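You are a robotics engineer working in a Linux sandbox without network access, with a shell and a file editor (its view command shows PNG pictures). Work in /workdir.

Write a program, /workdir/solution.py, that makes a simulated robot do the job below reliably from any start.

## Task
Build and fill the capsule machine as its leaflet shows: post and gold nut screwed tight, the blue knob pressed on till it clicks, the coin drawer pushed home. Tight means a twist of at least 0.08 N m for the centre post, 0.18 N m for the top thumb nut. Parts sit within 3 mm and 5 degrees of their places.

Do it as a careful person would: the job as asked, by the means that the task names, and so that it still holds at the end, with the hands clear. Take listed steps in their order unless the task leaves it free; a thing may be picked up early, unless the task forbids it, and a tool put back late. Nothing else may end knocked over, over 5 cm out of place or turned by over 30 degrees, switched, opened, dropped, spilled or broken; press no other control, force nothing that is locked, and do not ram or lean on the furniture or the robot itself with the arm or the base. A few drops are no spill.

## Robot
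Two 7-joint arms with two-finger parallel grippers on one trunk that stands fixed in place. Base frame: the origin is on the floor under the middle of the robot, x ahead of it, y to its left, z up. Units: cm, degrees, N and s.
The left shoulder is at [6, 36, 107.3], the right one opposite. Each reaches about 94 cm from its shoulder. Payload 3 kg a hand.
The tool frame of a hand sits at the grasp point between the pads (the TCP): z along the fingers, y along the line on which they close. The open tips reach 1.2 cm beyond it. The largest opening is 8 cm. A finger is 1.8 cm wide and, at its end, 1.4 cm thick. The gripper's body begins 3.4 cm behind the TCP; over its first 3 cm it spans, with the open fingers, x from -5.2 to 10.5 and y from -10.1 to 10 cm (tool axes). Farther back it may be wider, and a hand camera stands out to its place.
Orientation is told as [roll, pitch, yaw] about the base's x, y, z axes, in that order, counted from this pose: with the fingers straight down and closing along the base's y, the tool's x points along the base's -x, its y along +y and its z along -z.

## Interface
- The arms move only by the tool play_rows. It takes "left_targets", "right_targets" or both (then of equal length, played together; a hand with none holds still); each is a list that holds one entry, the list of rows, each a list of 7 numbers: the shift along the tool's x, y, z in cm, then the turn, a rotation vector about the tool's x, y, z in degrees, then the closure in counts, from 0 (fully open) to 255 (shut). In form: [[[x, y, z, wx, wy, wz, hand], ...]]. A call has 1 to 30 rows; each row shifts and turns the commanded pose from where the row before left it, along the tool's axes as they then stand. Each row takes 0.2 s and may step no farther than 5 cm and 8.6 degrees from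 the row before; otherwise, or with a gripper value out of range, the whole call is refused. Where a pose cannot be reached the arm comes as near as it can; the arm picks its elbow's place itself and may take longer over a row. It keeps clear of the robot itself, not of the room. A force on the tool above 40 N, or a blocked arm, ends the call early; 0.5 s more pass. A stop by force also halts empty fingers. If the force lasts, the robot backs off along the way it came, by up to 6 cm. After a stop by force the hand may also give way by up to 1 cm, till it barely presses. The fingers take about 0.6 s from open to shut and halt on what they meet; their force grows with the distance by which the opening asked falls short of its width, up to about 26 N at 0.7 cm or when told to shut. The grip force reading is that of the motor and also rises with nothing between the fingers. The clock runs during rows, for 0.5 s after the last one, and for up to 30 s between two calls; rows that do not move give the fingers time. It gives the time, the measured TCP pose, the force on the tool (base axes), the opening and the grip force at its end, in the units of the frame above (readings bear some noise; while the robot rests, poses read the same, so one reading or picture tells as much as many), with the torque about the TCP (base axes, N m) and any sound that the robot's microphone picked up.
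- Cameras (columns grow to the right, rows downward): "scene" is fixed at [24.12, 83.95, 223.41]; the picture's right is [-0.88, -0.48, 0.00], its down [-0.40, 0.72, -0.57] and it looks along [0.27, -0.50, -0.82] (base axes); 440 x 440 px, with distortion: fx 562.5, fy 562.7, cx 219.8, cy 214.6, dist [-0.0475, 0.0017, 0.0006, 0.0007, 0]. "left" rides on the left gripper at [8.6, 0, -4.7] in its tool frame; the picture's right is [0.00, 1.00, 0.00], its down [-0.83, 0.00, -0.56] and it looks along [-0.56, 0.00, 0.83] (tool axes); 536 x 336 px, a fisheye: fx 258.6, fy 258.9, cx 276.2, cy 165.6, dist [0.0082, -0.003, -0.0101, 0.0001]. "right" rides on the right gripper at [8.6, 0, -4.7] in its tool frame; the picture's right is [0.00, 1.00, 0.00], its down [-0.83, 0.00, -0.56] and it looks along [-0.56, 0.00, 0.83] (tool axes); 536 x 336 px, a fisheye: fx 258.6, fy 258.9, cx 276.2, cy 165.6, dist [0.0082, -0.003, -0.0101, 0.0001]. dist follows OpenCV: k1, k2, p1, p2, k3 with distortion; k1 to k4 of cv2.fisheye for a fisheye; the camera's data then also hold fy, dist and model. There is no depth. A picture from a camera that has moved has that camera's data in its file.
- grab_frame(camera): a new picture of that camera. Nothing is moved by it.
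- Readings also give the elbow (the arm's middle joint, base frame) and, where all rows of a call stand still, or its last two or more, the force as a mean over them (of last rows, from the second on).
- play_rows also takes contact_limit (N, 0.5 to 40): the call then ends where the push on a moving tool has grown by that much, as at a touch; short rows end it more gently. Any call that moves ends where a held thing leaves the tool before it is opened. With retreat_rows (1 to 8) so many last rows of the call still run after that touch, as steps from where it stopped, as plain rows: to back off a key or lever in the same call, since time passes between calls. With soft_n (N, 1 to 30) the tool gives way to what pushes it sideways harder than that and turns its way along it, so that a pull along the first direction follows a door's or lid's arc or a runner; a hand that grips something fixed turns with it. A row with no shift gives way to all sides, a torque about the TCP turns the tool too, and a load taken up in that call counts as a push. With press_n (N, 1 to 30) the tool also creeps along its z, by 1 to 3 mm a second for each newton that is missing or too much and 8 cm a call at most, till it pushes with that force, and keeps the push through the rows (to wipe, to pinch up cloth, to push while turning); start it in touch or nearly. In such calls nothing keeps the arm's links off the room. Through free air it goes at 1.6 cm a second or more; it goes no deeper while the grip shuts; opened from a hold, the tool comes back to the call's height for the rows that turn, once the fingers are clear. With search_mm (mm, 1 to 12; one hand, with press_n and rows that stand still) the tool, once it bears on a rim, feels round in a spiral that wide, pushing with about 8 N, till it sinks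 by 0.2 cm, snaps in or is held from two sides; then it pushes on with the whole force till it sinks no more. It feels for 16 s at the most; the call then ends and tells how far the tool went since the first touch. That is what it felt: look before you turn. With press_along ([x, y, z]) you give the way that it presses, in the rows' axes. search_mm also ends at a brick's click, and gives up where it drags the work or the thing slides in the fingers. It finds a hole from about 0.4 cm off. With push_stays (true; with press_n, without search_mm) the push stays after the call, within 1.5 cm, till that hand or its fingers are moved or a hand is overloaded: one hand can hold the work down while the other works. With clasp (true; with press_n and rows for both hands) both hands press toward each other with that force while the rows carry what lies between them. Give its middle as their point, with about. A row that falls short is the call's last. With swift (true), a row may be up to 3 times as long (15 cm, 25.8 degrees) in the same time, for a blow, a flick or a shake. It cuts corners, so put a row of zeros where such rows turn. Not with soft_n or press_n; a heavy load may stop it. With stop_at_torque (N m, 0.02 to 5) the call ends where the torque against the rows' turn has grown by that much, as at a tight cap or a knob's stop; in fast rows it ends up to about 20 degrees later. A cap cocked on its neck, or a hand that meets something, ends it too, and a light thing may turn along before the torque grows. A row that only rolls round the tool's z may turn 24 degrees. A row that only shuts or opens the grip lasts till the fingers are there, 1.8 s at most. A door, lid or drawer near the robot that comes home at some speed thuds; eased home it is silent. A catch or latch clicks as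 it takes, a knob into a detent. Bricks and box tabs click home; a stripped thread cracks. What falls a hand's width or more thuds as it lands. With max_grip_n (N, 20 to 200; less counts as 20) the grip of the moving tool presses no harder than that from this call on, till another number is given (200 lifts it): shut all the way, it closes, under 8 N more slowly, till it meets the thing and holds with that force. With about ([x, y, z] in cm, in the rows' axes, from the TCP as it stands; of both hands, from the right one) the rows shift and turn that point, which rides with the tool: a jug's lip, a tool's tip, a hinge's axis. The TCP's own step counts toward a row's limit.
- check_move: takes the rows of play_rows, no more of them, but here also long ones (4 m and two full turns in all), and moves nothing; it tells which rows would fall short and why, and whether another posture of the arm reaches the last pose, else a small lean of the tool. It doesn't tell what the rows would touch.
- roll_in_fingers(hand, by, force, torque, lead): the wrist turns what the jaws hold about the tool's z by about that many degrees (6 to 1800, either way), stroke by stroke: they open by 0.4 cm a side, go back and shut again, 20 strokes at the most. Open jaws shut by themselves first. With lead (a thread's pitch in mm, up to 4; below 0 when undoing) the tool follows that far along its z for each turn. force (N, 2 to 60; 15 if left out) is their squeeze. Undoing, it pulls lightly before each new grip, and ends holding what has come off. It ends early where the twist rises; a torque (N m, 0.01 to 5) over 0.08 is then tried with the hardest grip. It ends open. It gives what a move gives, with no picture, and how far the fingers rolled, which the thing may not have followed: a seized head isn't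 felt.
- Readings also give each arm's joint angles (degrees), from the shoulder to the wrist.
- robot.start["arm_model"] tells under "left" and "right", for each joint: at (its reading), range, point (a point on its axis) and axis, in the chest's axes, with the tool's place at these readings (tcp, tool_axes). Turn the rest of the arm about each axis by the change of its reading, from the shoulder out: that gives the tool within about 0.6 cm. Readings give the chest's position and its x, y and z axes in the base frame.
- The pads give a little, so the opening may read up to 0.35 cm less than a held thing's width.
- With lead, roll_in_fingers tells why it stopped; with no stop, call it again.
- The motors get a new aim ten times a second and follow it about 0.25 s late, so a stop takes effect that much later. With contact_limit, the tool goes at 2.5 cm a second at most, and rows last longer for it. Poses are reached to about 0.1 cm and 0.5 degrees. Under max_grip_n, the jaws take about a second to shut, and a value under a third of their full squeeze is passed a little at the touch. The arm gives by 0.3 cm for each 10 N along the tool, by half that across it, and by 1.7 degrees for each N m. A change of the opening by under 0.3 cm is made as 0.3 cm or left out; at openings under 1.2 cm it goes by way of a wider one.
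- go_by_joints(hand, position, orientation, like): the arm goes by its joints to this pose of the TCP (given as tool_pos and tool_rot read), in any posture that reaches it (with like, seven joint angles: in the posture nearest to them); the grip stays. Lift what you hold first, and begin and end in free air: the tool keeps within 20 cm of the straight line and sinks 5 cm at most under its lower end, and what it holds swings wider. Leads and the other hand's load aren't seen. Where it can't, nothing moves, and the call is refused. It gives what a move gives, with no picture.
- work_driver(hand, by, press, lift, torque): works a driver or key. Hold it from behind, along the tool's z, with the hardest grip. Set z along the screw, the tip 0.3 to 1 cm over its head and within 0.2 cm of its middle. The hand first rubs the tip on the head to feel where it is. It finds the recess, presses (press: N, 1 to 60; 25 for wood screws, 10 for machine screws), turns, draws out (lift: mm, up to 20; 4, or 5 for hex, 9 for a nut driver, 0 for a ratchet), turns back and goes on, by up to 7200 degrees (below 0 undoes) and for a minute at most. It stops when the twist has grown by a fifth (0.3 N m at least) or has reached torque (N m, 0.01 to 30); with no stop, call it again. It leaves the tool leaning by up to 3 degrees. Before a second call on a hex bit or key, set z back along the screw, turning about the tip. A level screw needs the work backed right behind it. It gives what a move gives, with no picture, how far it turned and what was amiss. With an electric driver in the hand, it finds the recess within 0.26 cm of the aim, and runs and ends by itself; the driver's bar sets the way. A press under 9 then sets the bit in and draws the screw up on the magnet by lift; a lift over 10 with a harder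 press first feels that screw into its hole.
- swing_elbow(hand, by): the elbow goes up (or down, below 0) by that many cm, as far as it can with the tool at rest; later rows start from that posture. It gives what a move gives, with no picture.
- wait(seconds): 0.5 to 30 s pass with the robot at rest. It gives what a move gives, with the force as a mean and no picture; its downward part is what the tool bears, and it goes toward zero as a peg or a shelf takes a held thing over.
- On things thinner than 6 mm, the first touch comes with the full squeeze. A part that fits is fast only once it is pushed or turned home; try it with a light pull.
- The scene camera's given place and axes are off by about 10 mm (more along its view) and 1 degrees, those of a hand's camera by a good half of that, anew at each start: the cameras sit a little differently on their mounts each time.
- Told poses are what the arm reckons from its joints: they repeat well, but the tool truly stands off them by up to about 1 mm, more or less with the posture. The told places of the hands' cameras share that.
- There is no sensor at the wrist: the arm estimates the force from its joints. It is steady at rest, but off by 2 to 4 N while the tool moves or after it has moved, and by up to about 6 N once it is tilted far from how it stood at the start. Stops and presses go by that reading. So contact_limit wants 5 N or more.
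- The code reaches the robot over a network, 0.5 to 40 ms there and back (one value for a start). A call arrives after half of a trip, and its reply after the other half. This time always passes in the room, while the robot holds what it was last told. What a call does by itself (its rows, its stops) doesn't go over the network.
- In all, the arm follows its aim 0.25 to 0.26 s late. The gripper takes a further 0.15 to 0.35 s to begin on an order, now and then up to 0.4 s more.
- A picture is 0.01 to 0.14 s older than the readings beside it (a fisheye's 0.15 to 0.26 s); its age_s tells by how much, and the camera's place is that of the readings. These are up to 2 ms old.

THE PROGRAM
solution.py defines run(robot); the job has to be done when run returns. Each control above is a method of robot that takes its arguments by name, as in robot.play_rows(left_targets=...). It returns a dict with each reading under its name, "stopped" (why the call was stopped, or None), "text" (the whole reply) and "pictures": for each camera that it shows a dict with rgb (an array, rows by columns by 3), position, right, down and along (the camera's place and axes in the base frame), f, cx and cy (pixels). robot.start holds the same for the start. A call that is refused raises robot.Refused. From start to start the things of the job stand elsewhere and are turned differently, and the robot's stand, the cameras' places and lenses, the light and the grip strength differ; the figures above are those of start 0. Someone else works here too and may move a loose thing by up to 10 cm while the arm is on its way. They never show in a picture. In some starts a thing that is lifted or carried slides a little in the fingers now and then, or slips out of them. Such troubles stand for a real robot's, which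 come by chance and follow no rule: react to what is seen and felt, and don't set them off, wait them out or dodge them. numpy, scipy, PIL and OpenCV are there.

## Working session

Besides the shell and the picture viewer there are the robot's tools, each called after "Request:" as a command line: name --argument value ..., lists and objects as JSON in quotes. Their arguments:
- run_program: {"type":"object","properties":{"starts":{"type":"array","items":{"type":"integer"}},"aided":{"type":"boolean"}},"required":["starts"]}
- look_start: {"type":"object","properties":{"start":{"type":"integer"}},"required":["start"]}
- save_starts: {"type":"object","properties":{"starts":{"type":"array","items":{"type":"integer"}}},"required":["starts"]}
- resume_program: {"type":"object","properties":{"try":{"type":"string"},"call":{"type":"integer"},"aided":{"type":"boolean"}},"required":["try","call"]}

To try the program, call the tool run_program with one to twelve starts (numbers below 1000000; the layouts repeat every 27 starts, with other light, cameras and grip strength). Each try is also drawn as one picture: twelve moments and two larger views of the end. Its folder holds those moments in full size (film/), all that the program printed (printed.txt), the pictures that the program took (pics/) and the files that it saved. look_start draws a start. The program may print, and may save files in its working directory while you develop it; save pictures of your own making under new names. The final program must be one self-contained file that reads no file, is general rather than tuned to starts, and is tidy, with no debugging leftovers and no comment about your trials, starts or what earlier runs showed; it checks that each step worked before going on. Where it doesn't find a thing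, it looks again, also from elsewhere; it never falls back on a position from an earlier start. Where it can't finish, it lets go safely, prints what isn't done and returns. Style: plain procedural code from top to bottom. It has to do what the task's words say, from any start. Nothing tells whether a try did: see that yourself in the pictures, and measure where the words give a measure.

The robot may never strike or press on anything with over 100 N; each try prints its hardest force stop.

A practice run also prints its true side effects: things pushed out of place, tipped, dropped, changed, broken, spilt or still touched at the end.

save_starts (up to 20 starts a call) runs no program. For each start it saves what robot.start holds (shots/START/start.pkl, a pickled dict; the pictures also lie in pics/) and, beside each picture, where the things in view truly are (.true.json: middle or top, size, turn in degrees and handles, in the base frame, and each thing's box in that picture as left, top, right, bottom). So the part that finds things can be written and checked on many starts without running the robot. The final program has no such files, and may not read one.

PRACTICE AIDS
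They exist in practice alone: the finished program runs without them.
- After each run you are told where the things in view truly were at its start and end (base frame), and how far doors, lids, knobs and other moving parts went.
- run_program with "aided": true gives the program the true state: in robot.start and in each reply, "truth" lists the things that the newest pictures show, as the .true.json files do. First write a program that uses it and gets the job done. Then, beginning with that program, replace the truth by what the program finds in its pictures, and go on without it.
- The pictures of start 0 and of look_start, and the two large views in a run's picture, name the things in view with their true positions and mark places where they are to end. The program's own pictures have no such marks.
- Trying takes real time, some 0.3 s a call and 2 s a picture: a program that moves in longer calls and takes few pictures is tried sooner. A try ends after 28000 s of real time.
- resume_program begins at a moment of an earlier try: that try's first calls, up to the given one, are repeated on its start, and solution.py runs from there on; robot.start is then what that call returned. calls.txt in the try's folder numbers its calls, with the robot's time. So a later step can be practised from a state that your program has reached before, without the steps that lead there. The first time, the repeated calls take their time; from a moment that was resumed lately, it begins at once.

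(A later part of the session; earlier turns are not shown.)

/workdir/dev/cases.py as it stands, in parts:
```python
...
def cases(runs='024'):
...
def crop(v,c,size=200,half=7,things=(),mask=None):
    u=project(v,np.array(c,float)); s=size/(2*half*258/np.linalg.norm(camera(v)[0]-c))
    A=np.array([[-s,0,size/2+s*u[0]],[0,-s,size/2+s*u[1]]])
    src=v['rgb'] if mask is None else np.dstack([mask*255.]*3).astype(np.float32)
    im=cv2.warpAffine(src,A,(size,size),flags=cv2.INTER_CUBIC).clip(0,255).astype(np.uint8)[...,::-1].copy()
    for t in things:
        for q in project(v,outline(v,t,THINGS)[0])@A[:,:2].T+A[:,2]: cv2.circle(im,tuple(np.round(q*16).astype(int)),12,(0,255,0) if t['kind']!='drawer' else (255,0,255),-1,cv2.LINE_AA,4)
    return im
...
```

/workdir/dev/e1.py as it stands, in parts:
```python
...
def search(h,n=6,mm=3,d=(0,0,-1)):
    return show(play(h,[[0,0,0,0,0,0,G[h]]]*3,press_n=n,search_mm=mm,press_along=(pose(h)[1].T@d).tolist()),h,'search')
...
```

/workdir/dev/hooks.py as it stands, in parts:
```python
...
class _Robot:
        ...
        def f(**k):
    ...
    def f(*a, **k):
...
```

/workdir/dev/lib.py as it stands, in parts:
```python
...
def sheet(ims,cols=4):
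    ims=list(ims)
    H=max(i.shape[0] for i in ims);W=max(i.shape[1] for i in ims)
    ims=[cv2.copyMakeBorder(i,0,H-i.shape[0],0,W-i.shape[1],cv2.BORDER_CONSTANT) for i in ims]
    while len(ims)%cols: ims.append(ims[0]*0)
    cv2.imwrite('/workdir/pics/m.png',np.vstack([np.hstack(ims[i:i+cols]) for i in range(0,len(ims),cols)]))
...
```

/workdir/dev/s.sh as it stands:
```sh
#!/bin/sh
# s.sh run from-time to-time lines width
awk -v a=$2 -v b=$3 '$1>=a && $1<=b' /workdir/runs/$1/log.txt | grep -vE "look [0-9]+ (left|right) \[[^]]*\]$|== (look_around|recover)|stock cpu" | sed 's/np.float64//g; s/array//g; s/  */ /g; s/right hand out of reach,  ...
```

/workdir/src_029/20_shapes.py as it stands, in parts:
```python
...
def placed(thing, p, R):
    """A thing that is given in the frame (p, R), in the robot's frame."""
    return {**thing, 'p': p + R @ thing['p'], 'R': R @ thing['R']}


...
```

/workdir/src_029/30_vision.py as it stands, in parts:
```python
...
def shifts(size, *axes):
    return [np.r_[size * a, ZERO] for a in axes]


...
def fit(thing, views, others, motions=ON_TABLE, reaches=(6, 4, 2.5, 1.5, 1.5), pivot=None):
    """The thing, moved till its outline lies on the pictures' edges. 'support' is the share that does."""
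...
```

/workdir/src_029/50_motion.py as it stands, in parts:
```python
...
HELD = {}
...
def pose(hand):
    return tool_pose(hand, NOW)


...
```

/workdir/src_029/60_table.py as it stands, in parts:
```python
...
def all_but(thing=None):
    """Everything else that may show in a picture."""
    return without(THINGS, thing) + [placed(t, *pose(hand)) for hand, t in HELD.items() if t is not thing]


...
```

Request:
run_program --starts '[54,55,56,57,58,59,60,62,45,47,48,43]' --aided false

```text
start 54: the program ran to its end; ended at 1062 s after 454 calls; force stops 0; side effects: none; picture: runs/029_start54/film.png
truly, at the start (base frame, cm): capsule machine base middle [75.0, -6.2, 78.8], turned -84.0 degrees; capsule wheel middle [71.7, 11.0, 75.2], turned -80.0 degrees; ring capsule middle [70.4, -18.9, 75.7], turned 118.0 degrees; ring capsule middle [72.0, -26.1, 75.7], turned -157.0 degrees; ring capsule middle [59.6, -16.2, 75.7], turned 82.0 degrees; ring capsule middle [64.6, -19.3, 75.7], turned 154.0 degrees; hopper tube middle [78.6, 23.7, 77.6], turned -91.0 degrees; hopper lid middle [82.6, -22.2, 75.9], turned -96.0 degrees; coin drawer middle [66.7, 26.6, 74.9], turned -80.0 degrees; centre post middle [90.3, 23.6, 78.9], turned -92.0 degrees; top thumb nut middle [88.9, 8.4, 74.9], turned -67.0 degrees; turn knob middle [78.5, 36.0, 74.9], turned -74.0 degrees; tall wire hoop middle [79.0, 42.6, 80.3], turned 0.0 degrees; low wire hoop middle [79.0, 46.1, 78.5], turned 0.0 degrees
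truly, at the end (base frame, cm): capsule machine base middle [72.8, -8.5, 78.8], turned -85.0 degrees; capsule wheel middle [76.0, -8.2, 81.2], turned -174.0 degrees; ring capsule middle [73.4, -6.0, 82.1], turned 139.0 degrees; ring capsule middle [78.1, -5.6, 82.1], turned -151.0 degrees; ring capsule middle [73.8, -10.8, 82.1], turned 132.0 degrees; ring capsule middle [78.5, -10.3, 82.1], turned 84.0 degrees; hopper tube middle [76.0, -8.2, 83.6], turned -115.0 degrees; hopper lid middle [75.9, -8.2, 88.4], turned -85.0 degrees; coin drawer middle [65.9, -12.5, 75.3], turned -85.0 degrees; centre post middle [76.0, -8.2, 87.0], turned -116.0 degrees; top thumb nut middle [76.0, -8.2, 91.3], turned -98.0 degrees; turn knob middle [66.9, -12.4, 78.9], turned -128.0 degrees; tall wire hoop middle [79.0, 42.6, 80.3], turned 0.0 degrees; low wire hoop middle [79.0, 46.1, 78.5], turned 0.0 degrees; tall wire hoop middle [79.0, 50.2, 80.3], turned 0.0 degrees; hoop block middle [79.0, 48.0, 75.0], turned -90.0 degrees
The machine is built and filled.

start 55: the program ran to its end; ended at 1009 s after 441 calls; force stops 0; side effects: none; picture: runs/029_start55/film.png
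truly, at the start (base frame, cm): capsule machine base middle [76.9, -5.3, 78.8], turned -93.0 degrees; capsule wheel middle [66.3, 12.9, 75.2], turned -83.0 degrees; ring capsule middle [59.2, -11.2, 75.7], turned 80.0 degrees; ring capsule middle [72.7, -18.4, 75.7], turned 158.0 degrees; ring capsule middle [72.9, -26.2, 75.7], turned 95.0 degrees; ring capsule middle [63.0, -21.8, 75.7], turned 152.0 degrees; hopper tube middle [83.7, 20.9, 77.6], turned -66.0 degrees; hopper lid middle [83.3, -22.1, 75.9], turned -103.0 degrees; coin drawer middle [67.1, 27.3, 74.9], turned -86.0 degrees; centre post middle [77.5, 34.2, 78.9], turned -123.0 degrees; top thumb nut middle [81.5, 9.0, 74.9], turned -74.0 degrees; turn knob middle [60.9, 34.9, 74.9], turned -81.0 degrees; post holder middle [77.5, 34.2, 75.0], turned -123.0 degrees; tall wire hoop middle [79.0, 42.6, 80.3], turned 0.0 degrees; low wire hoop middle [79.0, 46.1, 78.5], turned 0.0 degrees; tall wire hoop middle [79.0, 50.2, 80.3], turned 0.0 degrees
truly, at the end (base frame, cm): capsule machine base middle [74.1, -5.9, 78.8], turned -95.0 degrees; capsule wheel middle [77.3, -6.2, 81.2], turned 173.0 degrees; ring capsule middle [74.6, -8.3, 82.1], turned 135.0 degrees; ring capsule middle [79.9, -4.1, 82.1], turned 128.0 degrees; ring capsule middle [79.3, -8.8, 82.1], turned 44.0 degrees; ring capsule middle [75.2, -3.5, 82.1], turned -109.0 degrees; hopper tube middle [77.3, -6.2, 83.6], turned -86.0 degrees; hopper lid middle [77.3, -6.2, 88.4], turned -93.0 degrees; coin drawer middle [66.6, -8.6, 75.3], turned -95.0 degrees; centre post middle [77.3, -6.2, 87.0], turned 172.0 degrees; top thumb nut middle [77.3, -6.2, 91.3], turned -115.0 degrees; turn knob middle [67.6, -8.6, 78.9], turned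 -71.0 degrees; tall wire hoop middle [79.0, 42.6, 80.3], turned 0.0 degrees; low wire hoop middle [79.0, 46.1, 78.5], turned 0.0 degrees; tall wire hoop middle [79.0, 50.2, 80.3], turned 0.0 degrees; post holder middle [77.5, 34.3, 75.0], turned -123.0 degrees
The machine is built and filled.

start 56: the program ran to its end; ended at 1141 s after 558 calls; force stops 0; side effects: none; picture: runs/029_start56/film.png
truly, at the start (base frame, cm): capsule machine base middle [75.6, -5.3, 78.8], turned -85.0 degrees; capsule wheel middle [69.8, 12.1, 75.2], turned -72.0 degrees; ring capsule middle [68.2, -18.4, 75.7], turned 124.0 degrees; ring capsule middle [71.9, -23.9, 75.7], turned 176.0 degrees; ring capsule middle [59.4, -18.9, 75.7], turned 140.0 degrees; ring capsule middle [65.3, -27.0, 75.7], turned -154.0 degrees; hopper tube middle [82.7, 20.6, 77.6], turned -90.0 degrees; hopper lid middle [81.7, -22.6, 75.9], turned -97.0 degrees; coin drawer middle [69.3, 23.7, 74.9], turned -86.0 degrees; centre post middle [77.0, 33.5, 78.9], turned -61.0 degrees; top thumb nut middle [83.5, 8.7, 74.9], turned -80.0 degrees; turn knob middle [58.5, 32.7, 74.9], turned -103.0 degrees; post holder middle [77.0, 33.5, 75.0], turned -61.0 degrees; tall wire hoop middle [79.0, 42.6, 80.3], turned 0.0 degrees
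truly, at the end (base frame, cm): capsule machine base middle [74.8, -5.9, 78.8], turned -87.0 degrees; capsule wheel middle [77.9, -5.7, 81.2], turned -174.0 degrees; ring capsule middle [80.6, -7.9, 82.1], turned -149.0 degrees; ring capsule middle [80.1, -3.1, 82.1], turned -166.0 degrees; ring capsule middle [75.8, -8.3, 82.1], turned -169.0 degrees; ring capsule middle [75.3, -3.6, 82.1], turned -43.0 degrees; hopper tube middle [77.9, -5.7, 83.6], turned -118.0 degrees; hopper lid middle [77.9, -5.8, 88.4], turned -103.0 degrees; coin drawer middle [67.7, -9.6, 75.3], turned -87.0 degrees; centre post middle [77.9, -5.7, 87.0], turned -133.0 degrees; top thumb nut middle [77.9, -5.7, 91.3], turned 27.0 degrees; turn knob middle [68.7, -9.5, 78.9], turned 74.0 degrees; tall wire hoop middle [79.0, 42.6, 80.3], turned 0.0 degrees; low wire hoop middle [79.0, 46.1, 78.5], turned 0.0 degrees; tall wire hoop middle [79.0, 50.2, 80.3], turned 0.0 degrees; post holder middle [77.0, 33.5, 75.0], turned -61.0 degrees
The machine is built and filled.

start 57: the program ran to its end; ended at 1074 s after 518 calls; force stops 0; side effects: none; picture: runs/029_start57/film.png
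truly, at the start (base frame, cm): capsule machine base middle [73.3, -5.1, 78.8], turned -90.0 degrees; capsule wheel middle [69.3, 12.0, 75.2], turned -86.0 degrees; ring capsule middle [69.4, -18.1, 75.7], turned 102.0 degrees; ring capsule middle [70.3, -25.3, 75.7], turned 171.0 degrees; ring capsule middle [58.6, -14.1, 75.7], turned 141.0 degrees; ring capsule middle [64.0, -19.3, 75.7], turned -178.0 degrees; hopper tube middle [84.8, 20.6, 77.6], turned -112.0 degrees; hopper lid middle [81.7, -22.3, 75.9], turned -92.0 degrees; coin drawer middle [69.3, 23.5, 74.9], turned -107.0 degrees; centre post middle [88.9, 33.4, 78.9], turned -68.0 degrees; top thumb nut middle [89.5, 8.3, 74.9], turned -117.0 degrees; turn knob middle [72.9, 32.7, 74.9], turned -112.0 degrees; tall wire hoop middle [79.0, 42.6, 80.3], turned 0.0 degrees; low wire hoop middle [79.0, 46.1, 78.5], turned 0.0 degrees; tall wire hoop middle [79.0, 50.2, 80.3], turned 0.0 degrees; post holder middle [88.9, 33.4, 75.0], turned -68.0 degrees
truly, at the end (base frame, cm): capsule machine base middle [72.5, -6.6, 78.8], turned -94.0 degrees; capsule wheel middle [75.7, -6.8, 81.2], turned -93.0 degrees; ring capsule middle [78.2, -4.5, 82.1], turned 114.0 degrees; ring capsule middle [73.4, -4.3, 82.1], turned -99.0 degrees; ring capsule middle [73.2, -9.1, 82.1], turned -176.0 degrees; ring capsule middle [77.9, -9.3, 82.1], turned 102.0 degrees; hopper tube middle [75.6, -6.8, 83.6], turned -116.0 degrees; hopper lid middle [75.6, -6.8, 88.4], turned -80.0 degrees; coin drawer middle [65.1, -9.4, 75.3], turned -94.0 degrees; centre post middle [75.7, -6.8, 87.0], turned -102.0 degrees; top thumb nut middle [75.7, -6.8, 91.3], turned 62.0 degrees; turn knob middle [66.1, -9.5, 78.9], turned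 -121.0 degrees; tall wire hoop middle [79.0, 42.6, 80.3], turned 0.0 degrees; low wire hoop middle [79.0, 46.1, 78.5], turned 0.0 degrees; tall wire hoop middle [79.0, 50.2, 80.3], turned 0.0 degrees; hoop block middle [79.0, 48.0, 75.0], turned -90.0 degrees
The machine is built and filled.

start 58: the program ran to its end; ended at 960 s after 420 calls; force stops 0; side effects: none; picture: runs/029_start58/film.png
truly, at the start (base frame, cm): capsule machine base middle [75.3, -6.0, 78.8], turned -94.0 degrees; capsule wheel middle [70.5, 9.7, 75.2], turned -89.0 degrees; ring capsule middle [70.4, -18.9, 75.7], turned 90.0 degrees; ring capsule middle [57.8, -14.1, 75.7], turned 175.0 degrees; ring capsule middle [64.4, -18.6, 75.7], turned 118.0 degrees; ring capsule middle [71.4, -26.3, 75.7], turned 164.0 degrees; hopper tube middle [82.5, 20.1, 77.6], turned -87.0 degrees; hopper lid middle [81.9, -22.4, 75.9], turned -80.0 degrees; coin drawer middle [60.9, 25.5, 74.9], turned -92.0 degrees; centre post middle [77.9, 33.3, 78.9], turned -104.0 degrees; top thumb nut middle [81.4, 5.9, 74.9], turned -65.0 degrees; turn knob middle [72.5, 23.1, 74.9], turned -60.0 degrees; tall wire hoop middle [79.0, 42.6, 80.3], turned 0.0 degrees; post holder middle [77.9, 33.3, 75.0], turned -104.0 degrees; low wire hoop middle [79.0, 46.1, 78.5], turned 0.0 degrees; tall wire hoop middle [79.0, 50.2, 80.3], turned 0.0 degrees
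truly, at the end (base frame, cm): capsule machine base middle [75.3, -6.1, 78.8], turned -97.0 degrees; capsule wheel middle [78.4, -6.5, 81.2], turned -96.0 degrees; ring capsule middle [80.5, -9.1, 82.1], turned -7.0 degrees; ring capsule middle [75.8, -8.6, 82.1], turned -147.0 degrees; ring capsule middle [76.3, -3.8, 82.1], turned -143.0 degrees; hopper tube middle [78.4, -6.4, 83.6], turned -124.0 degrees; hopper lid middle [78.4, -6.5, 88.4], turned -77.0 degrees; coin drawer middle [67.7, -8.4, 75.3], turned -97.0 degrees; centre post middle [78.4, -6.5, 87.0], turned 174.0 degrees; top thumb nut middle [78.4, -6.5, 91.3], turned -79.0 degrees; turn knob middle [68.7, -8.6, 78.9], turned -67.0 degrees; tall wire hoop middle [79.0, 42.6, 80.3], turned 0.0 degrees; low wire hoop middle [79.0, 46.1, 78.5], turned 0.0 degrees; tall wire hoop middle [79.0, 50.2, 80.3], turned 0.0 degrees; post holder middle [77.9, 33.3, 75.0], turned -104.0 degrees; hoop block middle [79.0, 48.0, 75.0], turned -90.0 degrees
The machine is built and filled.

start 59: the program ran to its end; ended at 905 s after 418 calls; force stops 0; side effects: none; picture: runs/029_start59/film.png
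truly, at the start (base frame, cm): capsule machine base middle [73.1, -6.1, 78.8], turned -99.0 degrees; capsule wheel middle [66.0, 12.0, 75.2], turned -88.0 degrees; ring capsule middle [68.1, -18.2, 75.7], turned 117.0 degrees; ring capsule middle [68.3, -27.0, 75.7], turned -174.0 degrees; ring capsule middle [58.9, -16.8, 75.7], turned 108.0 degrees; ring capsule middle [60.6, -25.1, 75.7], turned -168.0 degrees; hopper tube middle [85.1, 21.1, 77.6], turned -105.0 degrees; hopper lid middle [79.8, -24.4, 75.9], turned -90.0 degrees; coin drawer middle [68.3, 26.8, 74.9], turned -79.0 degrees; centre post middle [82.7, 34.3, 78.9], turned -103.0 degrees; top thumb nut middle [87.5, 9.6, 74.9], turned -114.0 degrees; turn knob middle [60.2, 22.1, 74.9], turned -81.0 degrees; tall wire hoop middle [79.0, 42.6, 80.3], turned 0.0 degrees; low wire hoop middle [79.0, 46.1, 78.5], turned 0.0 degrees; post holder middle [82.7, 34.3, 75.0], turned -103.0 degrees; tall wire hoop middle [79.0, 50.2, 80.3], turned 0.0 degrees
truly, at the end (base frame, cm): capsule machine base middle [73.1, -6.1, 78.8], turned -101.0 degrees; capsule wheel middle [76.2, -6.7, 81.2], turned -102.0 degrees; ring capsule middle [79.0, -4.8, 82.1], turned 123.0 degrees; ring capsule middle [74.3, -3.8, 82.1], turned 130.0 degrees; ring capsule middle [73.3, -8.5, 82.1], turned 96.0 degrees; ring capsule middle [78.1, -9.5, 82.1], turned 151.0 degrees; hopper tube middle [76.2, -6.7, 83.6], turned -117.0 degrees; hopper lid middle [76.2, -6.7, 88.4], turned -71.0 degrees; coin drawer middle [65.3, -7.8, 75.3], turned -101.0 degrees; centre post middle [76.2, -6.7, 87.0], turned -174.0 degrees; top thumb nut middle [76.2, -6.7, 91.3], turned -166.0 degrees; turn knob middle [66.3, -8.1, 78.9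], turned -3.0 degrees; tall wire hoop middle [79.0, 42.6, 80.3], turned 0.0 degrees; low wire hoop middle [79.0, 46.1, 78.5], turned 0.0 degrees; tall wire hoop middle [79.0, 50.2, 80.3], turned 0.0 degrees; hoop block middle [79.0, 48.0, 75.0], turned -90.0 degrees
The machine is built and filled.

start 60: the program ran to its end; ended at 997 s after 450 calls; force stops 0; side effects: none; picture: runs/029_start60/film.png
truly, at the start (base frame, cm): capsule machine base middle [72.8, -6.4, 78.8], turned -97.0 degrees; capsule wheel middle [68.0, 10.7, 75.2], turned -71.0 degrees; ring capsule middle [70.1, -19.0, 75.7], turned 117.0 degrees; ring capsule middle [70.0, -27.2, 75.7], turned 165.0 degrees; ring capsule middle [62.8, -18.0, 75.7], turned 99.0 degrees; ring capsule middle [58.3, -23.7, 75.7], turned 144.0 degrees; hopper tube middle [78.8, 23.0, 77.6], turned -89.0 degrees; hopper lid middle [80.9, -22.8, 75.9], turned -81.0 degrees; coin drawer middle [60.3, 25.2, 74.9], turned -95.0 degrees; centre post middle [79.3, 33.3, 78.9], turned -91.0 degrees; top thumb nut middle [84.8, 8.5, 74.9], turned -82.0 degrees; turn knob middle [63.1, 33.8, 74.9], turned -109.0 degrees; tall wire hoop middle [79.0, 42.6, 80.3], turned 0.0 degrees; low wire hoop middle [79.0, 46.1, 78.5], turned 0.0 degrees; post holder middle [79.3, 33.3, 75.0], turned -91.0 degrees; tall wire hoop middle [79.0, 50.2, 80.3], turned 0.0 degrees
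truly, at the end (base frame, cm): capsule machine base middle [72.6, -6.1, 78.8], turned -101.0 degrees; capsule wheel middle [75.6, -6.7, 81.2], turned -10.0 degrees; ring capsule middle [78.4, -4.8, 82.1], turned 77.0 degrees; ring capsule middle [73.7, -3.9, 82.1], turned -131.0 degrees; ring capsule middle [77.6, -9.4, 82.1], turned 14.0 degrees; ring capsule middle [72.9, -8.6, 82.1], turned 164.0 degrees; hopper tube middle [75.7, -6.7, 83.6], turned -101.0 degrees; hopper lid middle [75.7, -6.7, 88.4], turned -62.0 degrees; coin drawer middle [64.8, -7.9, 75.3], turned -101.0 degrees; centre post middle [75.6, -6.7, 87.0], turned -147.0 degrees; top thumb nut middle [75.6, -6.7, 91.3], turned -136.0 degrees; turn knob middle [65.8, -8.1, 78.9], turned -103.0 degrees; tall wire hoop middle [79.0, 42.6, 80.3], turned 0.0 degrees; low wire hoop middle [79.0, 46.1, 78.5], turned 0.0 degrees; tall wire hoop middle [79.0, 50.2, 80.3], turned 0.0 degrees; post holder middle [79.2, 33.3, 75.0], turned -91.0 degrees
The machine is built and filled.

start 62: the program ran to its end; ended at 965 s after 424 calls; force stops 0; side effects: none; picture: runs/029_start62/film.png
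truly, at the start (base frame, cm): capsule machine base middle [74.4, -5.6, 78.8], turned -82.0 degrees; capsule wheel middle [66.7, 12.1, 75.2], turned -79.0 degrees; ring capsule middle [59.2, -10.3, 75.7], turned 88.0 degrees; ring capsule middle [73.4, -19.2, 75.7], turned 155.0 degrees; ring capsule middle [68.3, -20.9, 75.7], turned 95.0 degrees; ring capsule middle [58.8, -15.5, 75.7], turned -161.0 degrees; hopper tube middle [83.1, 19.3, 77.6], turned -88.0 degrees; hopper lid middle [84.5, -23.1, 75.9], turned -94.0 degrees; coin drawer middle [69.6, 26.8, 74.9], turned -90.0 degrees; centre post middle [81.5, 34.2, 78.9], turned -109.0 degrees; top thumb nut middle [84.0, 6.0, 74.9], turned -69.0 degrees; turn knob middle [69.3, 35.4, 74.9], turned -79.0 degrees; tall wire hoop middle [79.0, 42.6, 80.3], turned 0.0 degrees; low wire hoop middle [79.0, 46.1, 78.5], turned 0.0 degrees; post holder middle [81.5, 34.2, 75.0], turned -109.0 degrees; tall wire hoop middle [79.0, 50.2, 80.3], turned 0.0 degrees
truly, at the end (base frame, cm): capsule machine base middle [71.3, -8.2, 78.8], turned -84.0 degrees; capsule wheel middle [74.5, -7.9, 81.2], turned -84.0 degrees; ring capsule middle [77.1, -10.0, 82.1], turned 51.0 degrees; ring capsule middle [76.6, -5.3, 82.1], turned 100.0 degrees; ring capsule middle [71.8, -5.9, 82.1], turned -17.0 degrees; ring capsule middle [72.4, -10.6, 82.1], turned -152.0 degrees; hopper tube middle [74.5, -7.9, 83.6], turned -98.0 degrees; hopper lid middle [74.6, -7.9, 88.4], turned -87.0 degrees; coin drawer middle [64.5, -12.2, 75.3], turned -84.0 degrees; centre post middle [74.5, -7.9, 87.0], turned -163.0 degrees; top thumb nut middle [74.5, -7.9, 91.3], turned -129.0 degrees; turn knob middle [65.5, -12.2, 78.9], turned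 -56.0 degrees; tall wire hoop middle [79.0, 42.6, 80.3], turned 0.0 degrees; low wire hoop middle [79.0, 46.1, 78.5], turned 0.0 degrees; tall wire hoop middle [79.0, 50.2, 80.3], turned 0.0 degrees; hoop block middle [79.0, 48.0, 75.0], turned -90.0 degrees
The machine is built and filled.

start 45: the program ran to its end; ended at 1285 s after 643 calls; force stops 0; side effects: none; picture: runs/029_start45/film.png
truly, at the start (base frame, cm): capsule machine base middle [76.7, -6.6, 78.8], turned -86.0 degrees; capsule wheel middle [65.5, 10.6, 75.2], turned -67.0 degrees; ring capsule middle [61.5, -4.1, 75.7], turned 141.0 degrees; ring capsule middle [71.2, -21.7, 75.7], turned 174.0 degrees; ring capsule middle [69.8, -26.6, 75.7], turned 96.0 degrees; ring capsule middle [58.9, -23.5, 75.7], turned 176.0 degrees; hopper tube middle [78.6, 23.8, 77.6], turned -90.0 degrees; hopper lid middle [82.6, -23.6, 75.9], turned -92.0 degrees; coin drawer middle [64.5, 25.2, 74.9], turned -113.0 degrees; centre post middle [91.0, 27.8, 78.9], turned -76.0 degrees; top thumb nut middle [81.7, 9.8, 74.9], turned -58.0 degrees; turn knob middle [78.6, 36.7, 74.9], turned -103.0 degrees
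truly, at the end (base frame, cm): capsule machine base middle [74.8, -6.1, 78.8], turned -92.0 degrees; capsule wheel middle [78.0, -6.2, 81.2], turned 179.0 degrees; ring capsule middle [75.7, -3.7, 82.1], turned 79.0 degrees; ring capsule middle [80.5, -3.9, 82.1], turned 80.0 degrees; ring capsule middle [80.3, -8.6, 82.1], turned 169.0 degrees; ring capsule middle [75.6, -8.5, 82.1], turned -159.0 degrees; hopper tube middle [78.0, -6.2, 83.6], turned -121.0 degrees; hopper lid middle [78.0, -6.2, 88.4], turned -79.0 degrees; coin drawer middle [67.4, -9.1, 75.3], turned -91.0 degrees; centre post middle [78.0, -6.2, 87.0], turned -108.0 degrees; top thumb nut middle [78.0, -6.1, 91.3], turned -5.0 degrees; turn knob middle [68.5, -9.2, 78.9], turned -164.0 degrees; tall wire hoop middle [79.0, 42.6, 80.3], turned 0.0 degrees; low wire hoop middle [79.0, 46.1, 78.5], turned 0.0 degrees; tall wire hoop middle [79.0, 50.2, 80.3], turned 0.0 degrees; hoop block middle [79.0, 48.0, 75.0], turned -90.0 degrees
The machine is built and filled.

start 47: the program ran to its end; ended at 868 s after 390 calls; force stops 0; side effects: none; picture: runs/029_start47/film.png
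truly, at the start (base frame, cm): capsule machine base middle [73.0, -4.9, 78.8], turned -93.0 degrees; capsule wheel middle [68.3, 11.0, 75.2], turned -81.0 degrees; ring capsule middle [69.6, -15.8, 75.7], turned 98.0 degrees; ring capsule middle [68.0, -22.1, 75.7], turned -170.0 degrees; ring capsule middle [58.7, -6.8, 75.7], turned 116.0 degrees; ring capsule middle [60.8, -23.2, 75.7], turned 156.0 degrees; hopper tube middle [82.0, 22.9, 77.6], turned -93.0 degrees; hopper lid middle [80.1, -23.2, 75.9], turned -89.0 degrees; coin drawer middle [61.2, 27.3, 74.9], turned -62.0 degrees; centre post middle [76.6, 35.6, 78.9], turned -54.0 degrees; top thumb nut middle [79.3, 12.0, 74.9], turned -78.0 degrees; turn knob middle [61.4, 35.1, 74.9], turned -116.0 degrees; tall wire hoop middle [79.0, 42.6, 80.3], turned 0.0 degrees; post holder middle [76.6, 35.6, 75.0], turned -54.0 degrees; low wire hoop middle [79.0, 46.1, 78.5], turned 0.0 degrees; tall wire hoop middle [79.0, 50.2, 80.3], turned 0.0 degrees
truly, at the end (base frame, cm): capsule machine base middle [73.2, -4.9, 78.8], turned -95.0 degrees; capsule wheel middle [76.3, -5.2, 81.2], turned -7.0 degrees; ring capsule middle [79.0, -3.1, 82.1], turned 48.0 degrees; ring capsule middle [74.2, -2.5, 82.1], turned -103.0 degrees; ring capsule middle [73.6, -7.3, 82.1], turned 154.0 degrees; ring capsule middle [78.3, -7.9, 82.1], turned 119.0 degrees; hopper tube middle [76.3, -5.2, 83.6], turned -99.0 degrees; hopper lid middle [76.3, -5.2, 88.4], turned -80.0 degrees; coin drawer middle [65.6, -7.4, 75.3], turned -95.0 degrees; centre post middle [76.3, -5.2, 87.0], turned -104.0 degrees; top thumb nut middle [76.3, -5.2, 91.3], turned -102.0 degrees; turn knob middle [66.6, -7.6, 78.9], turned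 -32.0 degrees; tall wire hoop middle [79.0, 42.6, 80.3], turned 0.0 degrees; low wire hoop middle [79.0, 46.1, 78.5], turned 0.0 degrees; post holder middle [76.6, 35.6, 75.0], turned -54.0 degrees; tall wire hoop middle [79.0, 50.2, 80.3], turned 0.0 degrees
The machine is built and filled.

start 48: the program ran to its end; ended at 430 s after 243 calls; force stops 0; side effects: lucky capsule4 on the floor; picture: runs/029_start48/film.png
truly, at the start (base frame, cm): capsule machine base middle [78.6, -6.3, 78.8], turned -93.0 degrees; capsule wheel middle [69.7, 9.3, 75.2], turned -86.0 degrees; ring capsule middle [59.7, -12.5, 75.7], turned 89.0 degrees; ring capsule middle [68.9, -18.8, 75.7], turned 147.0 degrees; ring capsule middle [64.4, -12.9, 75.7], turned 90.0 degrees; ring capsule middle [61.7, -18.2, 75.7], turned 179.0 degrees; hopper tube middle [82.9, 24.5, 77.6], turned -84.0 degrees; hopper lid middle [80.1, -24.0, 75.9], turned -86.0 degrees; coin drawer middle [66.7, 21.5, 74.9], turned -68.0 degrees; centre post middle [85.4, 36.1, 78.9], turned -62.0 degrees; top thumb nut middle [79.1, 13.1, 74.9], turned -97.0 degrees; turn knob middle [72.3, 36.4, 74.9], turned -118.0 degrees; tall wire hoop middle [79.0, 42.6, 80.3], turned 0.0 degrees; low wire hoop middle [79.0, 46.1, 78.5], turned 0.0 degrees; tall wire hoop middle [79.0, 50.2, 80.3], turned 0.0 degrees
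truly, at the end (base frame, cm): capsule machine base middle [74.4, -4.7, 78.8], turned -93.0 degrees; capsule wheel middle [77.6, -4.8, 81.2], turned -92.0 degrees; ring capsule middle [75.3, -2.3, 82.1], turned 72.0 degrees; ring capsule middle [68.9, -18.8, 75.7], turned 147.0 degrees; ring capsule middle [64.4, -12.9, 75.7], turned 90.0 degrees; hopper tube middle [82.9, 24.5, 77.6], turned -84.0 degrees; hopper lid middle [80.1, -24.0, 75.9], turned -86.0 degrees; coin drawer middle [66.7, 21.5, 74.9], turned -68.0 degrees; centre post middle [85.4, 36.1, 78.9], turned -62.0 degrees; top thumb nut middle [79.1, 13.1, 74.9], turned -97.0 degrees; turn knob middle [72.3, 36.4, 74.9], turned -118.0 degrees; tall wire hoop middle [79.0, 42.6, 80.3], turned 0.0 degrees; low wire hoop middle [79.0, 46.1, 78.5], turned 0.0 degrees; tall wire hoop middle [79.0, 50.2, 80.3], turned 0.0 degrees; hoop block middle [79.0, 48.0, 75.0], turned -90.0 degrees; price ticket middle [79.0, 53.7, 77.0], turned -180.0 degrees
Stopped: can't find the capsule. Not done: put in capsule 2, put in capsule 3, put in capsule 4, put the post on the stud, screw the post down, tighten the post, put the tube in, put the lid on, put the nut on, screw the nut tight, press the knob on, push the drawer home

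start 43: the program ran to its end; ended at 900 s after 435 calls; force stops 0; side effects: none; picture: runs/029_start43/film.png
truly, at the start (base frame, cm): capsule machine base middle [73.2, -5.5, 78.8], turned -96.0 degrees; capsule wheel middle [65.6, 13.1, 75.2], turned -69.0 degrees; ring capsule middle [59.2, -5.4, 75.7], turned 149.0 degrees; ring capsule middle [79.6, -24.6, 75.7], turned 148.0 degrees; ring capsule middle [68.0, -23.4, 75.7], turned 129.0 degrees; ring capsule middle [59.3, -21.3, 75.7], turned -172.0 degrees; hopper tube middle [80.1, 23.2, 77.6], turned -89.0 degrees; hopper lid middle [90.0, -23.1, 75.9], turned -95.0 degrees; coin drawer middle [63.9, 25.1, 74.9], turned -112.0 degrees; centre post middle [77.6, 36.4, 78.9], turned -96.0 degrees; top thumb nut middle [86.6, 9.2, 74.9], turned -64.0 degrees; turn knob middle [71.1, 32.6, 74.9], turned -105.0 degrees; tall wire hoop middle [79.0, 42.6, 80.3], turned 0.0 degrees; post holder middle [77.6, 36.4, 75.0], turned -96.0 degrees; low wire hoop middle [79.0, 46.1, 78.5], turned 0.0 degrees; tall wire hoop middle [79.0, 50.2, 80.3], turned 0.0 degrees
truly, at the end (base frame, cm): capsule machine base middle [73.1, -5.7, 78.8], turned -99.0 degrees; capsule wheel middle [76.2, -6.2, 81.2], turned 173.0 degrees; ring capsule middle [73.6, -8.3, 82.1], turned -174.0 degrees; ring capsule middle [78.9, -4.1, 82.1], turned 156.0 degrees; ring capsule middle [74.2, -3.5, 82.1], turned -163.0 degrees; ring capsule middle [78.3, -8.8, 82.1], turned 152.0 degrees; hopper tube middle [76.2, -6.2, 83.6], turned -100.0 degrees; hopper lid middle [76.3, -6.2, 88.4], turned -89.0 degrees; coin drawer middle [65.4, -7.8, 75.3], turned -99.0 degrees; centre post middle [76.2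, -6.2, 87.0], turned -165.0 degrees; top thumb nut middle [76.2, -6.2, 91.3], turned -140.0 degrees; turn knob middle [66.4, -8.0, 78.9], turned -131.0 degrees; tall wire hoop middle [79.0, 42.6, 80.3], turned 0.0 degrees; low wire hoop middle [79.0, 46.1, 78.5], turned 0.0 degrees; tall wire hoop middle [79.0, 50.2, 80.3], turned 0.0 degrees; post holder middle [77.5, 36.5, 75.0], turned -96.0 degrees
The machine is built and filled.
```

```bash
cd /workdir; grep -n -B12 -A6 -m1 '!! Setback' runs/029_start48/log.txt | sed 's/np.float64//g; s/array//g; s/  */ /g' | cut -c1-210; for d in runs/029_*; do echo "-- $d"; grep -E '!|search_mm|go_b|== stand' $d/log.txt | sed 's/np.float64//g; s/array//g; s/  */ /g; s/play \(left\|right\) {.press_n.: 6, .search_mm.: 3}/search/' | cut -c1-60 | head -8; done
```

```text
71- 211.8 #128 lowered; short [-0.05 -0.04 -0.01]
72- 215.6 #132 look 32 right [75.26 -2.29 87.8 ]
73- 215.6 #132 seated capsule | base 
74- 215.6 #132 askew -0.3 sup 0.78
75- 215.6 #132 == seat_capsule
76- 215.6 #133 plan capsule [ 61.68 -18.23 74. ] right yaw 30 tilt -0 room 2.0 cpu 7.5
77- 229.5 #137 look 33 right [ 61.67 -18.27 83.49]
78- 229.5 #137 refit capsule sup 0.94 seen 54 match 0.90 moved [0.04 0.05 0. ] 
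79- 230.6 #139 play right {'contact_limit': 8} [61.83, -18.24, 76.47] F [-1.1, -0.1, -0.8] M [0.14, 0.01, 0.06] w 4.64
80- 236.4 #143 look 34 right [ 61.63 -18.15 76.42] held 
81- 236.4 #143 held w 2.65 seems [ 0.04 0.06 -0.02] sup 0.86/35 
82- 236.4 #145 play right {} [65.73, -14.78, 86.65] F [-0.2, -0.4, -0.5] M [0.0, 0.03, 0.03] w 0.0 heard: thud stopped in row 7 (right hand): the held thing left the tool; the commanded pose is now the measured
83: 239.1 #145 !! Setback in play it slipped out of the fingers
84- 239.1 #145 == recover
85- 239.1 #146 play left {} [52.07, 36.07, 101.1] F [1.3, -0.4, 1.1] M [-0.06, -0.08, 0.01] w 3.02 heard: thud
86- 239.9 #147 play right {} [65.73, -14.77, 86.62] F [0.0, -0.3, -1.3] M [0.02, 0.07, 0.0] w 1.49 heard: thud
87- 251.3 #153 look 35 right [ 68.01 -20.77 96.02]
88- 254.6 #156 look 36 right [67.99 -8.67 96.05]
89- 257.6 #159 look 37 right [ 60.97 -14.73 95.92]
-- runs/029_start43
 268.1 #189 search [78.84, -3.75, 82.72] F [-0.8, -0.4, 0.0]
 531.1 #301 search [75.63, -0.63, 86.64] F [1.0, -1.4, -0.2]
 597.9 #335 !locate False
 846.5 #395 search [66.27, -8.08, 79.78] F [1.3, -1.8, 2.6] 
-- runs/029_start45
 141.4 #85 search [77.8, -5.8, 82.73] F [-1.3, 0.3, 1.4] M [
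 292.7 #201 search [79.91, -2.96, 82.93] F [2.1, -1.4, 0.9] 
 796.1 #448 !! Setback in play it slipped out of the fingers
 812.6 #461 !plan none nut [84.23 11.82 75.44]
 812.6 #461 !plan none nut [84.23 11.82 75.44]
 812.6 #461 !plan none nut [84.23 11.82 75.44]
 850.5 #472 == stand_aside left
 874.0 #490 !plan none nut [72. 11.17 75.44]
-- runs/029_start47
 288.0 #190 !slid 
-- runs/029_start48
 239.1 #145 !! Setback in play it slipped out of the fingers
 422.9 #242 !! Unfinished in look_around can't find the caps
-- runs/029_start54
 339.0 #222 search [75.93, -7.89, 90.96] F [-1.7, 4.8, 0.5] 
1005.9 #417 search [66.79, -12.24, 79.78] F [-0.9, 2.4, -0.2
-- runs/029_start55
 299.3 #202 search [79.33, -8.65, 82.78] F [-0.1, -1.0, 1.0]
-- runs/029_start56
 255.8 #161 !slid 
 641.7 #342 !! Setback in shut_on the fingers did not close 
 662.7 #358 !! Setback in play it slipped out of the fingers
 703.5 #386 !slid 
 744.4 #410 !slid 
 757.8 #424 == stand_aside left
 775.7 #435 !! Setback in lower it would not go down on to i
1018.6 #479 go_b left {'position': [52.0, 36.0, 101.3], 'ori
-- runs/029_start57
 133.5 #78 !! Setback in play it slipped out of the fingers
 173.4 #101 !! Setback in shut_on the fingers did not close 
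 738.2 #396 !slid 
 750.7 #409 == stand_aside left
 769.6 #420 !! Setback in lower it would not go down on to i
-- runs/029_start58
 114.7 #66 search [78.32, -6.3, 82.58] F [-1.9, -1.0, 2.5] M
 284.8 #190 !slid 
 581.9 #276 !locate False
 908.8 #384 search [68.63, -8.52, 79.74] F [-1.9, -0.6, 2.2]
-- runs/029_start59
-- runs/029_start60
 100.8 #56 !! Setback in shut_on the fingers did not close o
 215.7 #139 search [77.94, -9.5, 82.89] F [-0.2, 0.2, 1.6] M
 268.2 #175 search [73.39, -4.23, 82.77] F [1.2, 0.0, 0.4] M
 306.8 #202 search [78.51, -4.71, 82.75] F [0.1, 0.1, 0.5] M
 705.6 #370 search [75.87, -6.71, 92.67] F [-0.4, 0.9, 1.0] 
 944.0 #411 search [65.87, -8.09, 79.8] F [-1.4, -0.6, 2.8] 
-- runs/029_start62
 257.2 #164 search [71.92, -5.8, 82.64] F [0.5, -8.0, 7.1] M
 592.0 #292 search [73.65, -2.27, 86.59] F [0.0, 0.4, 0.8] M
```

View /workdir/runs/029_start48/film.png

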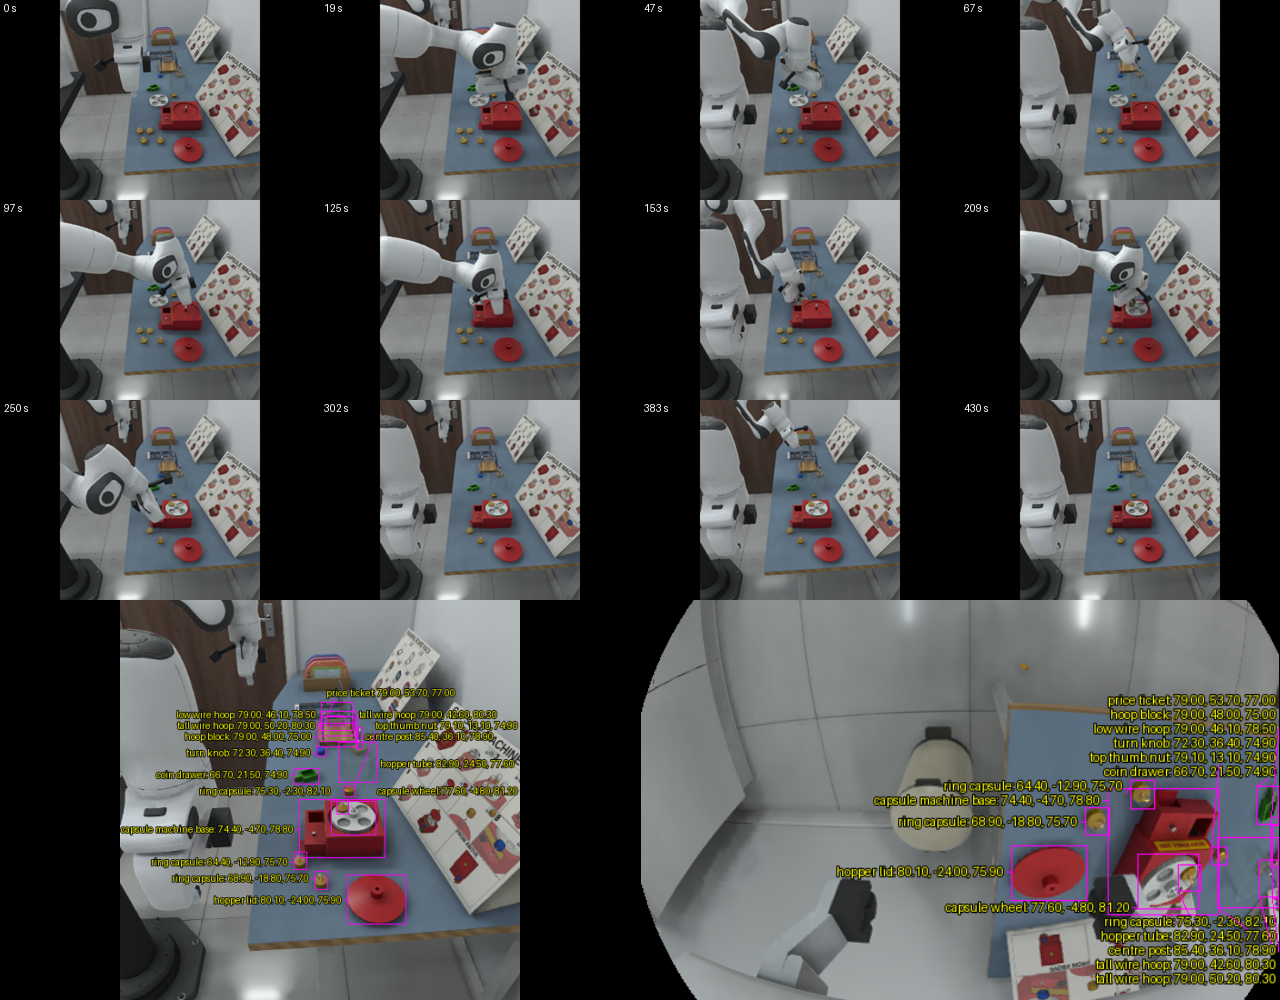

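```bash
cd /workdir && dev/s.sh 029_start56 695 830 44 175 | grep -v "refit tube\|held $"; echo; dev/s.sh 029_start57 725 790 24 175 | grep -v "refit tube\|held $"
```

```text
 698.4 #382 held w 2.48 seems [ 0.02 0.05 -0.06] sup 0.97/131 
 703.5 #386 !slid 
 703.5 #386 refit base sup 0.89 seen 140 match 0.98 moved [ 0.03 -0.04 0. ] 
 704.5 #387 over seat [ 0. 0. 12.45] yaw 93
 704.5 #388 play right {'contact_limit': 6} [77.91, -5.75, 90.29] F [0.9, -1.6, 0.2] M [0.23, 0.13, 0.06] w 2.48 stopped in row 17 (right hand): the force on the tool changed 
 709.6 #390 machine sup 0.87/134
 709.6 #390 lowered; short [-0.01 0.01 -0.07]
 713.0 #394 seated lid | base 
 713.0 #394 == seat_part nut
 722.8 #396 plan nut [83.43 8.81 74. ] left yaw 150 tilt -45 room 4.8 cpu 5.7
 733.4 #401 refit nut sup 0.60 seen 45 match 0.83 moved [-0.24 -0.08 0. ] 
 734.4 #403 play left {'contact_limit': 8} [84.09, 10.39, 75.66] F [1.0, 0.2, 0.1] M [0.1, 0.03, -0.14] w 7.67
 739.2 #406 held w 2.84 seems [0.02 0.03 0.05] sup 0.68/25 
 744.4 #410 !slid 
 744.4 #410 refit base sup 1.00 seen 14 match 0.94 moved [-0.02 0.08 0. ] 
 745.3 #411 over seat [ 0. 0. 17.] yaw 168
 745.3 #412 play left {'contact_limit': 6} [77.88, -5.58, 93.06] F [1.3, -0.6, -1.1] M [-0.09, 0.0, 0.0] w 2.84
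 746.8 #413 play left {'contact_limit': 6} [77.75, -5.61, 92.67] F [0.5, -0.2, 0.4] M [0.03, 0.03, -0.02] w 2.84 stopped in row 4 (left hand): the force on the tool changed by
 749.3 #415 machine sup 1.00/11
 749.3 #416 play left {'contact_limit': 6} [77.89, -5.53, 93.01] F [0.1, 0.2, -0.9] M [-0.05, -0.03, -0.36] w 2.84
 750.2 #417 play left {'contact_limit': 6} [77.79, -5.59, 92.66] F [0.9, 0.6, -0.6] M [0.04, -0.03, -0.19] w 2.84 stopped in row 6 (left hand): the force on the tool changed b
 753.1 #419 machine sup 1.00/11
 753.1 #420 play left {'contact_limit': 6} [77.84, -5.56, 92.99] F [1.4, 0.5, -2.2] M [0.0, -0.01, -0.33] w 2.84
 754.0 #421 play left {'contact_limit': 6} [77.81, -5.58, 92.66] F [1.0, -0.2, 0.3] M [0.01, 0.07, -0.08] w 2.84 stopped in row 6 (left hand): the force on the tool changed by
 756.9 #423 machine sup 1.00/11
 757.8 #424 == stand_aside left
 768.4 #430 play left {'contact_limit': 6} [63.92, 11.96, 75.91] F [-0.6, -1.3, 1.4] M [-0.13, -0.22, 0.06] w 2.84
 770.9 #431 play left {'contact_limit': 6} [63.92, 11.96, 75.77] F [0.0, -0.6, 2.4] M [-0.12, -0.19, 0.0] w 2.84 stopped in row 5 (left hand): the force on the tool changed by
 775.7 #435 refit nut sup 0.93 seen 46 match 0.92 moved [-0.05 -0.04 0. ] 
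 775.7 #435 !! Setback in lower it would not go down on to its seat
 778.1 #437 == seat_part nut
 778.1 #438 plan nut [63.86 11.93 74. ] left yaw -90 tilt -20 room 2.0 cpu 5.4
 791.2 #442 refit nut sup 0.86 seen 51 match 0.91 moved [-0.02 -0.09 0. ] 
 792.3 #444 play left {'contact_limit': 8} [63.87, 11.83, 75.54] F [-1.0, 2.2, 0.2] M [-0.1, 0.13, 0.03] w 4.86

 726.8 #387 refit nut sup 0.76 seen 46 match 0.94 moved [-0.13 0.03 0. ] 
 727.8 #389 play left {'contact_limit': 8} [89.51, 8.35, 75.64] F [-1.6, 4.0, 0.1] M [-0.04, -0.1, 0.0] w 4.94
 733.0 #392 held w 2.92 seems [-0.02 0. -0.03] sup 0.57/35 
 738.2 #396 !slid 
 738.2 #396 refit base sup 1.00 seen 13 match 0.92 moved [-0. -0.02 0. ] 
 739.1 #397 over seat [ 0. 0. 17.] yaw 161
 739.1 #398 play left {'contact_limit': 6} [75.1, -6.9, 93.1] F [-2.8, 3.5, 1.1] M [-0.11, -0.19, -0.07] w 2.92
 740.8 #399 play left {'contact_limit': 6} [75.11, -6.81, 92.63] F [-1.0, 3.4, 1.2] M [-0.04, -0.02, -0.01] w 2.92 stopped in row 5 (left hand): the force on the tool changed 
 743.3 #401 machine sup 0.80/10
 743.3 #402 play left {'contact_limit': 6} [75.12, -6.81, 92.66] F [-2.0, 2.4, -0.1] M [-0.06, -0.42, 0.05] w 2.92 stopped in row 2 (left hand): the force on the tool changed 
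 745.5 #404 machine sup 0.80/10
 745.5 #405 play left {'contact_limit': 6} [75.14, -6.82, 93.23] F [-2.2, 2.6, -0.4] M [-0.03, -0.37, 0.05] w 2.92
 746.5 #406 play left {'contact_limit': 6} [75.13, -6.82, 92.64] F [-2.3, 3.0, 1.2] M [0.09, -0.29, -0.06] w 2.92 stopped in row 6 (left hand): the force on the tool changed b
 749.1 #408 machine sup 0.80/10
 750.7 #409 == stand_aside left
 762.3 #415 play left {'contact_limit': 6} [64.02, 12.13, 76.09] F [-1.5, -0.8, 0.5] M [0.31, -0.15, 0.23] w 2.92
 764.7 #416 play left {'contact_limit': 6} [64.06, 12.11, 75.71] F [-0.7, -1.5, 1.5] M [0.39, -0.3, 0.17] w 2.92 stopped in row 6 (left hand): the force on the tool changed by
 769.6 #420 refit nut sup 0.80 seen 45 match 0.93 moved [0.03 0.02 0. ] 
```

```bash
cd /workdir && cat > /tmp/a.py <<'EOF'
exec(open('/workdir/dev/cases.py').read())
ims=[]
for d in sorted(glob.glob('/workdir/runs/02[79]_*')):
    run=d.split('/')[-1]; L=open(d+'/log.txt').read().split('\n'); grip=None
    for i,l in enumerate(L):
        m=re.search(r'look (\d+)',l)
        if m: n=int(m.group(1))
        if 'held w' in l: n0=n
        if '!slid' in l:
            v0=LD(run,n0); h=v0['hand']; t0=placed(HELD[h],*pose(h))
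            v=LD(run,n); held=HELD[h]; p,R=pose(h)
            thing=placed({**held,'p':held['p']+held['seems off']},p,R)
            mo=shifts(0.1,Z)+shifts(0.02,X,Y)
            fits=[fit({**thing,'p':thing['p']-drop*Z},[v],all_but(held),mo,(2.5,1.5,1.5)) for drop in (0,0.2,0.4,0.6,0.8,-0.2,-0.4)]
            print(run,n,held['kind'],' '.join('%.2f:%.2f/%d'%(f['p'][2]-thing['p'][2],f['support'],f['seen']) for f in fits))
            c=lambda t: t['p']+t['R']@MID[t['kind']]
            hf=4 if held['kind'] in('nut','capsule') else 8
            ims+=[crop(v0,c(t0),220,hf,[t0]),crop(v,c(thing),220,hf,[thing])]
sheet(ims,6)
EOF
python3 /tmp/a.py
```

```text
027_start18 19 wheel -0.13:0.69/148 -0.14:0.66/148 -0.15:0.65/148 -0.16:0.64/148 -0.73:0.18/153 -0.12:0.68/148 0.20:0.26/145
027_start23 21 wheel -0.09:0.19/203 -0.19:0.22/204 -0.66:0.78/204 -0.67:0.77/204 -0.67:0.76/204 0.26:0.15/199 0.47:0.18/194
029_start47 48 post 0.13:0.98/46 -0.28:0.83/54 -0.35:0.79/56 -0.60:0.70/56 -0.73:0.74/58 0.15:0.98/46 0.38:0.82/44
029_start56 38 capsule -0.12:0.86/36 -0.14:0.81/36 -0.20:0.58/36 -0.58:0.23/40 -0.83:0.18/44 0.24:0.15/34 0.41:0.28/32
029_start56 81 lid 0.05:0.45/131 -0.22:0.93/131 -0.22:0.92/131 -0.60:0.32/131 -0.70:0.33/131 0.16:0.44/131 0.42:0.31/139
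029_start56 86 nut -0.03:0.71/24 -0.33:0.71/28 -0.44:0.72/29 -0.54:0.86/29 -0.71:0.63/30 0.11:0.61/23 0.38:0.45/22
029_start57 86 nut -0.03:0.71/34 -0.14:0.74/35 -0.49:0.80/35 -0.64:0.83/35 -0.75:0.91/35 0.05:0.66/35 0.40:0.41/34
029_start58 47 post -0.01:0.75/53 -0.22:0.81/53 -0.41:0.76/55 -0.59:0.75/57 -0.77:0.72/57 0.16:0.92/63 0.25:0.69/65
```

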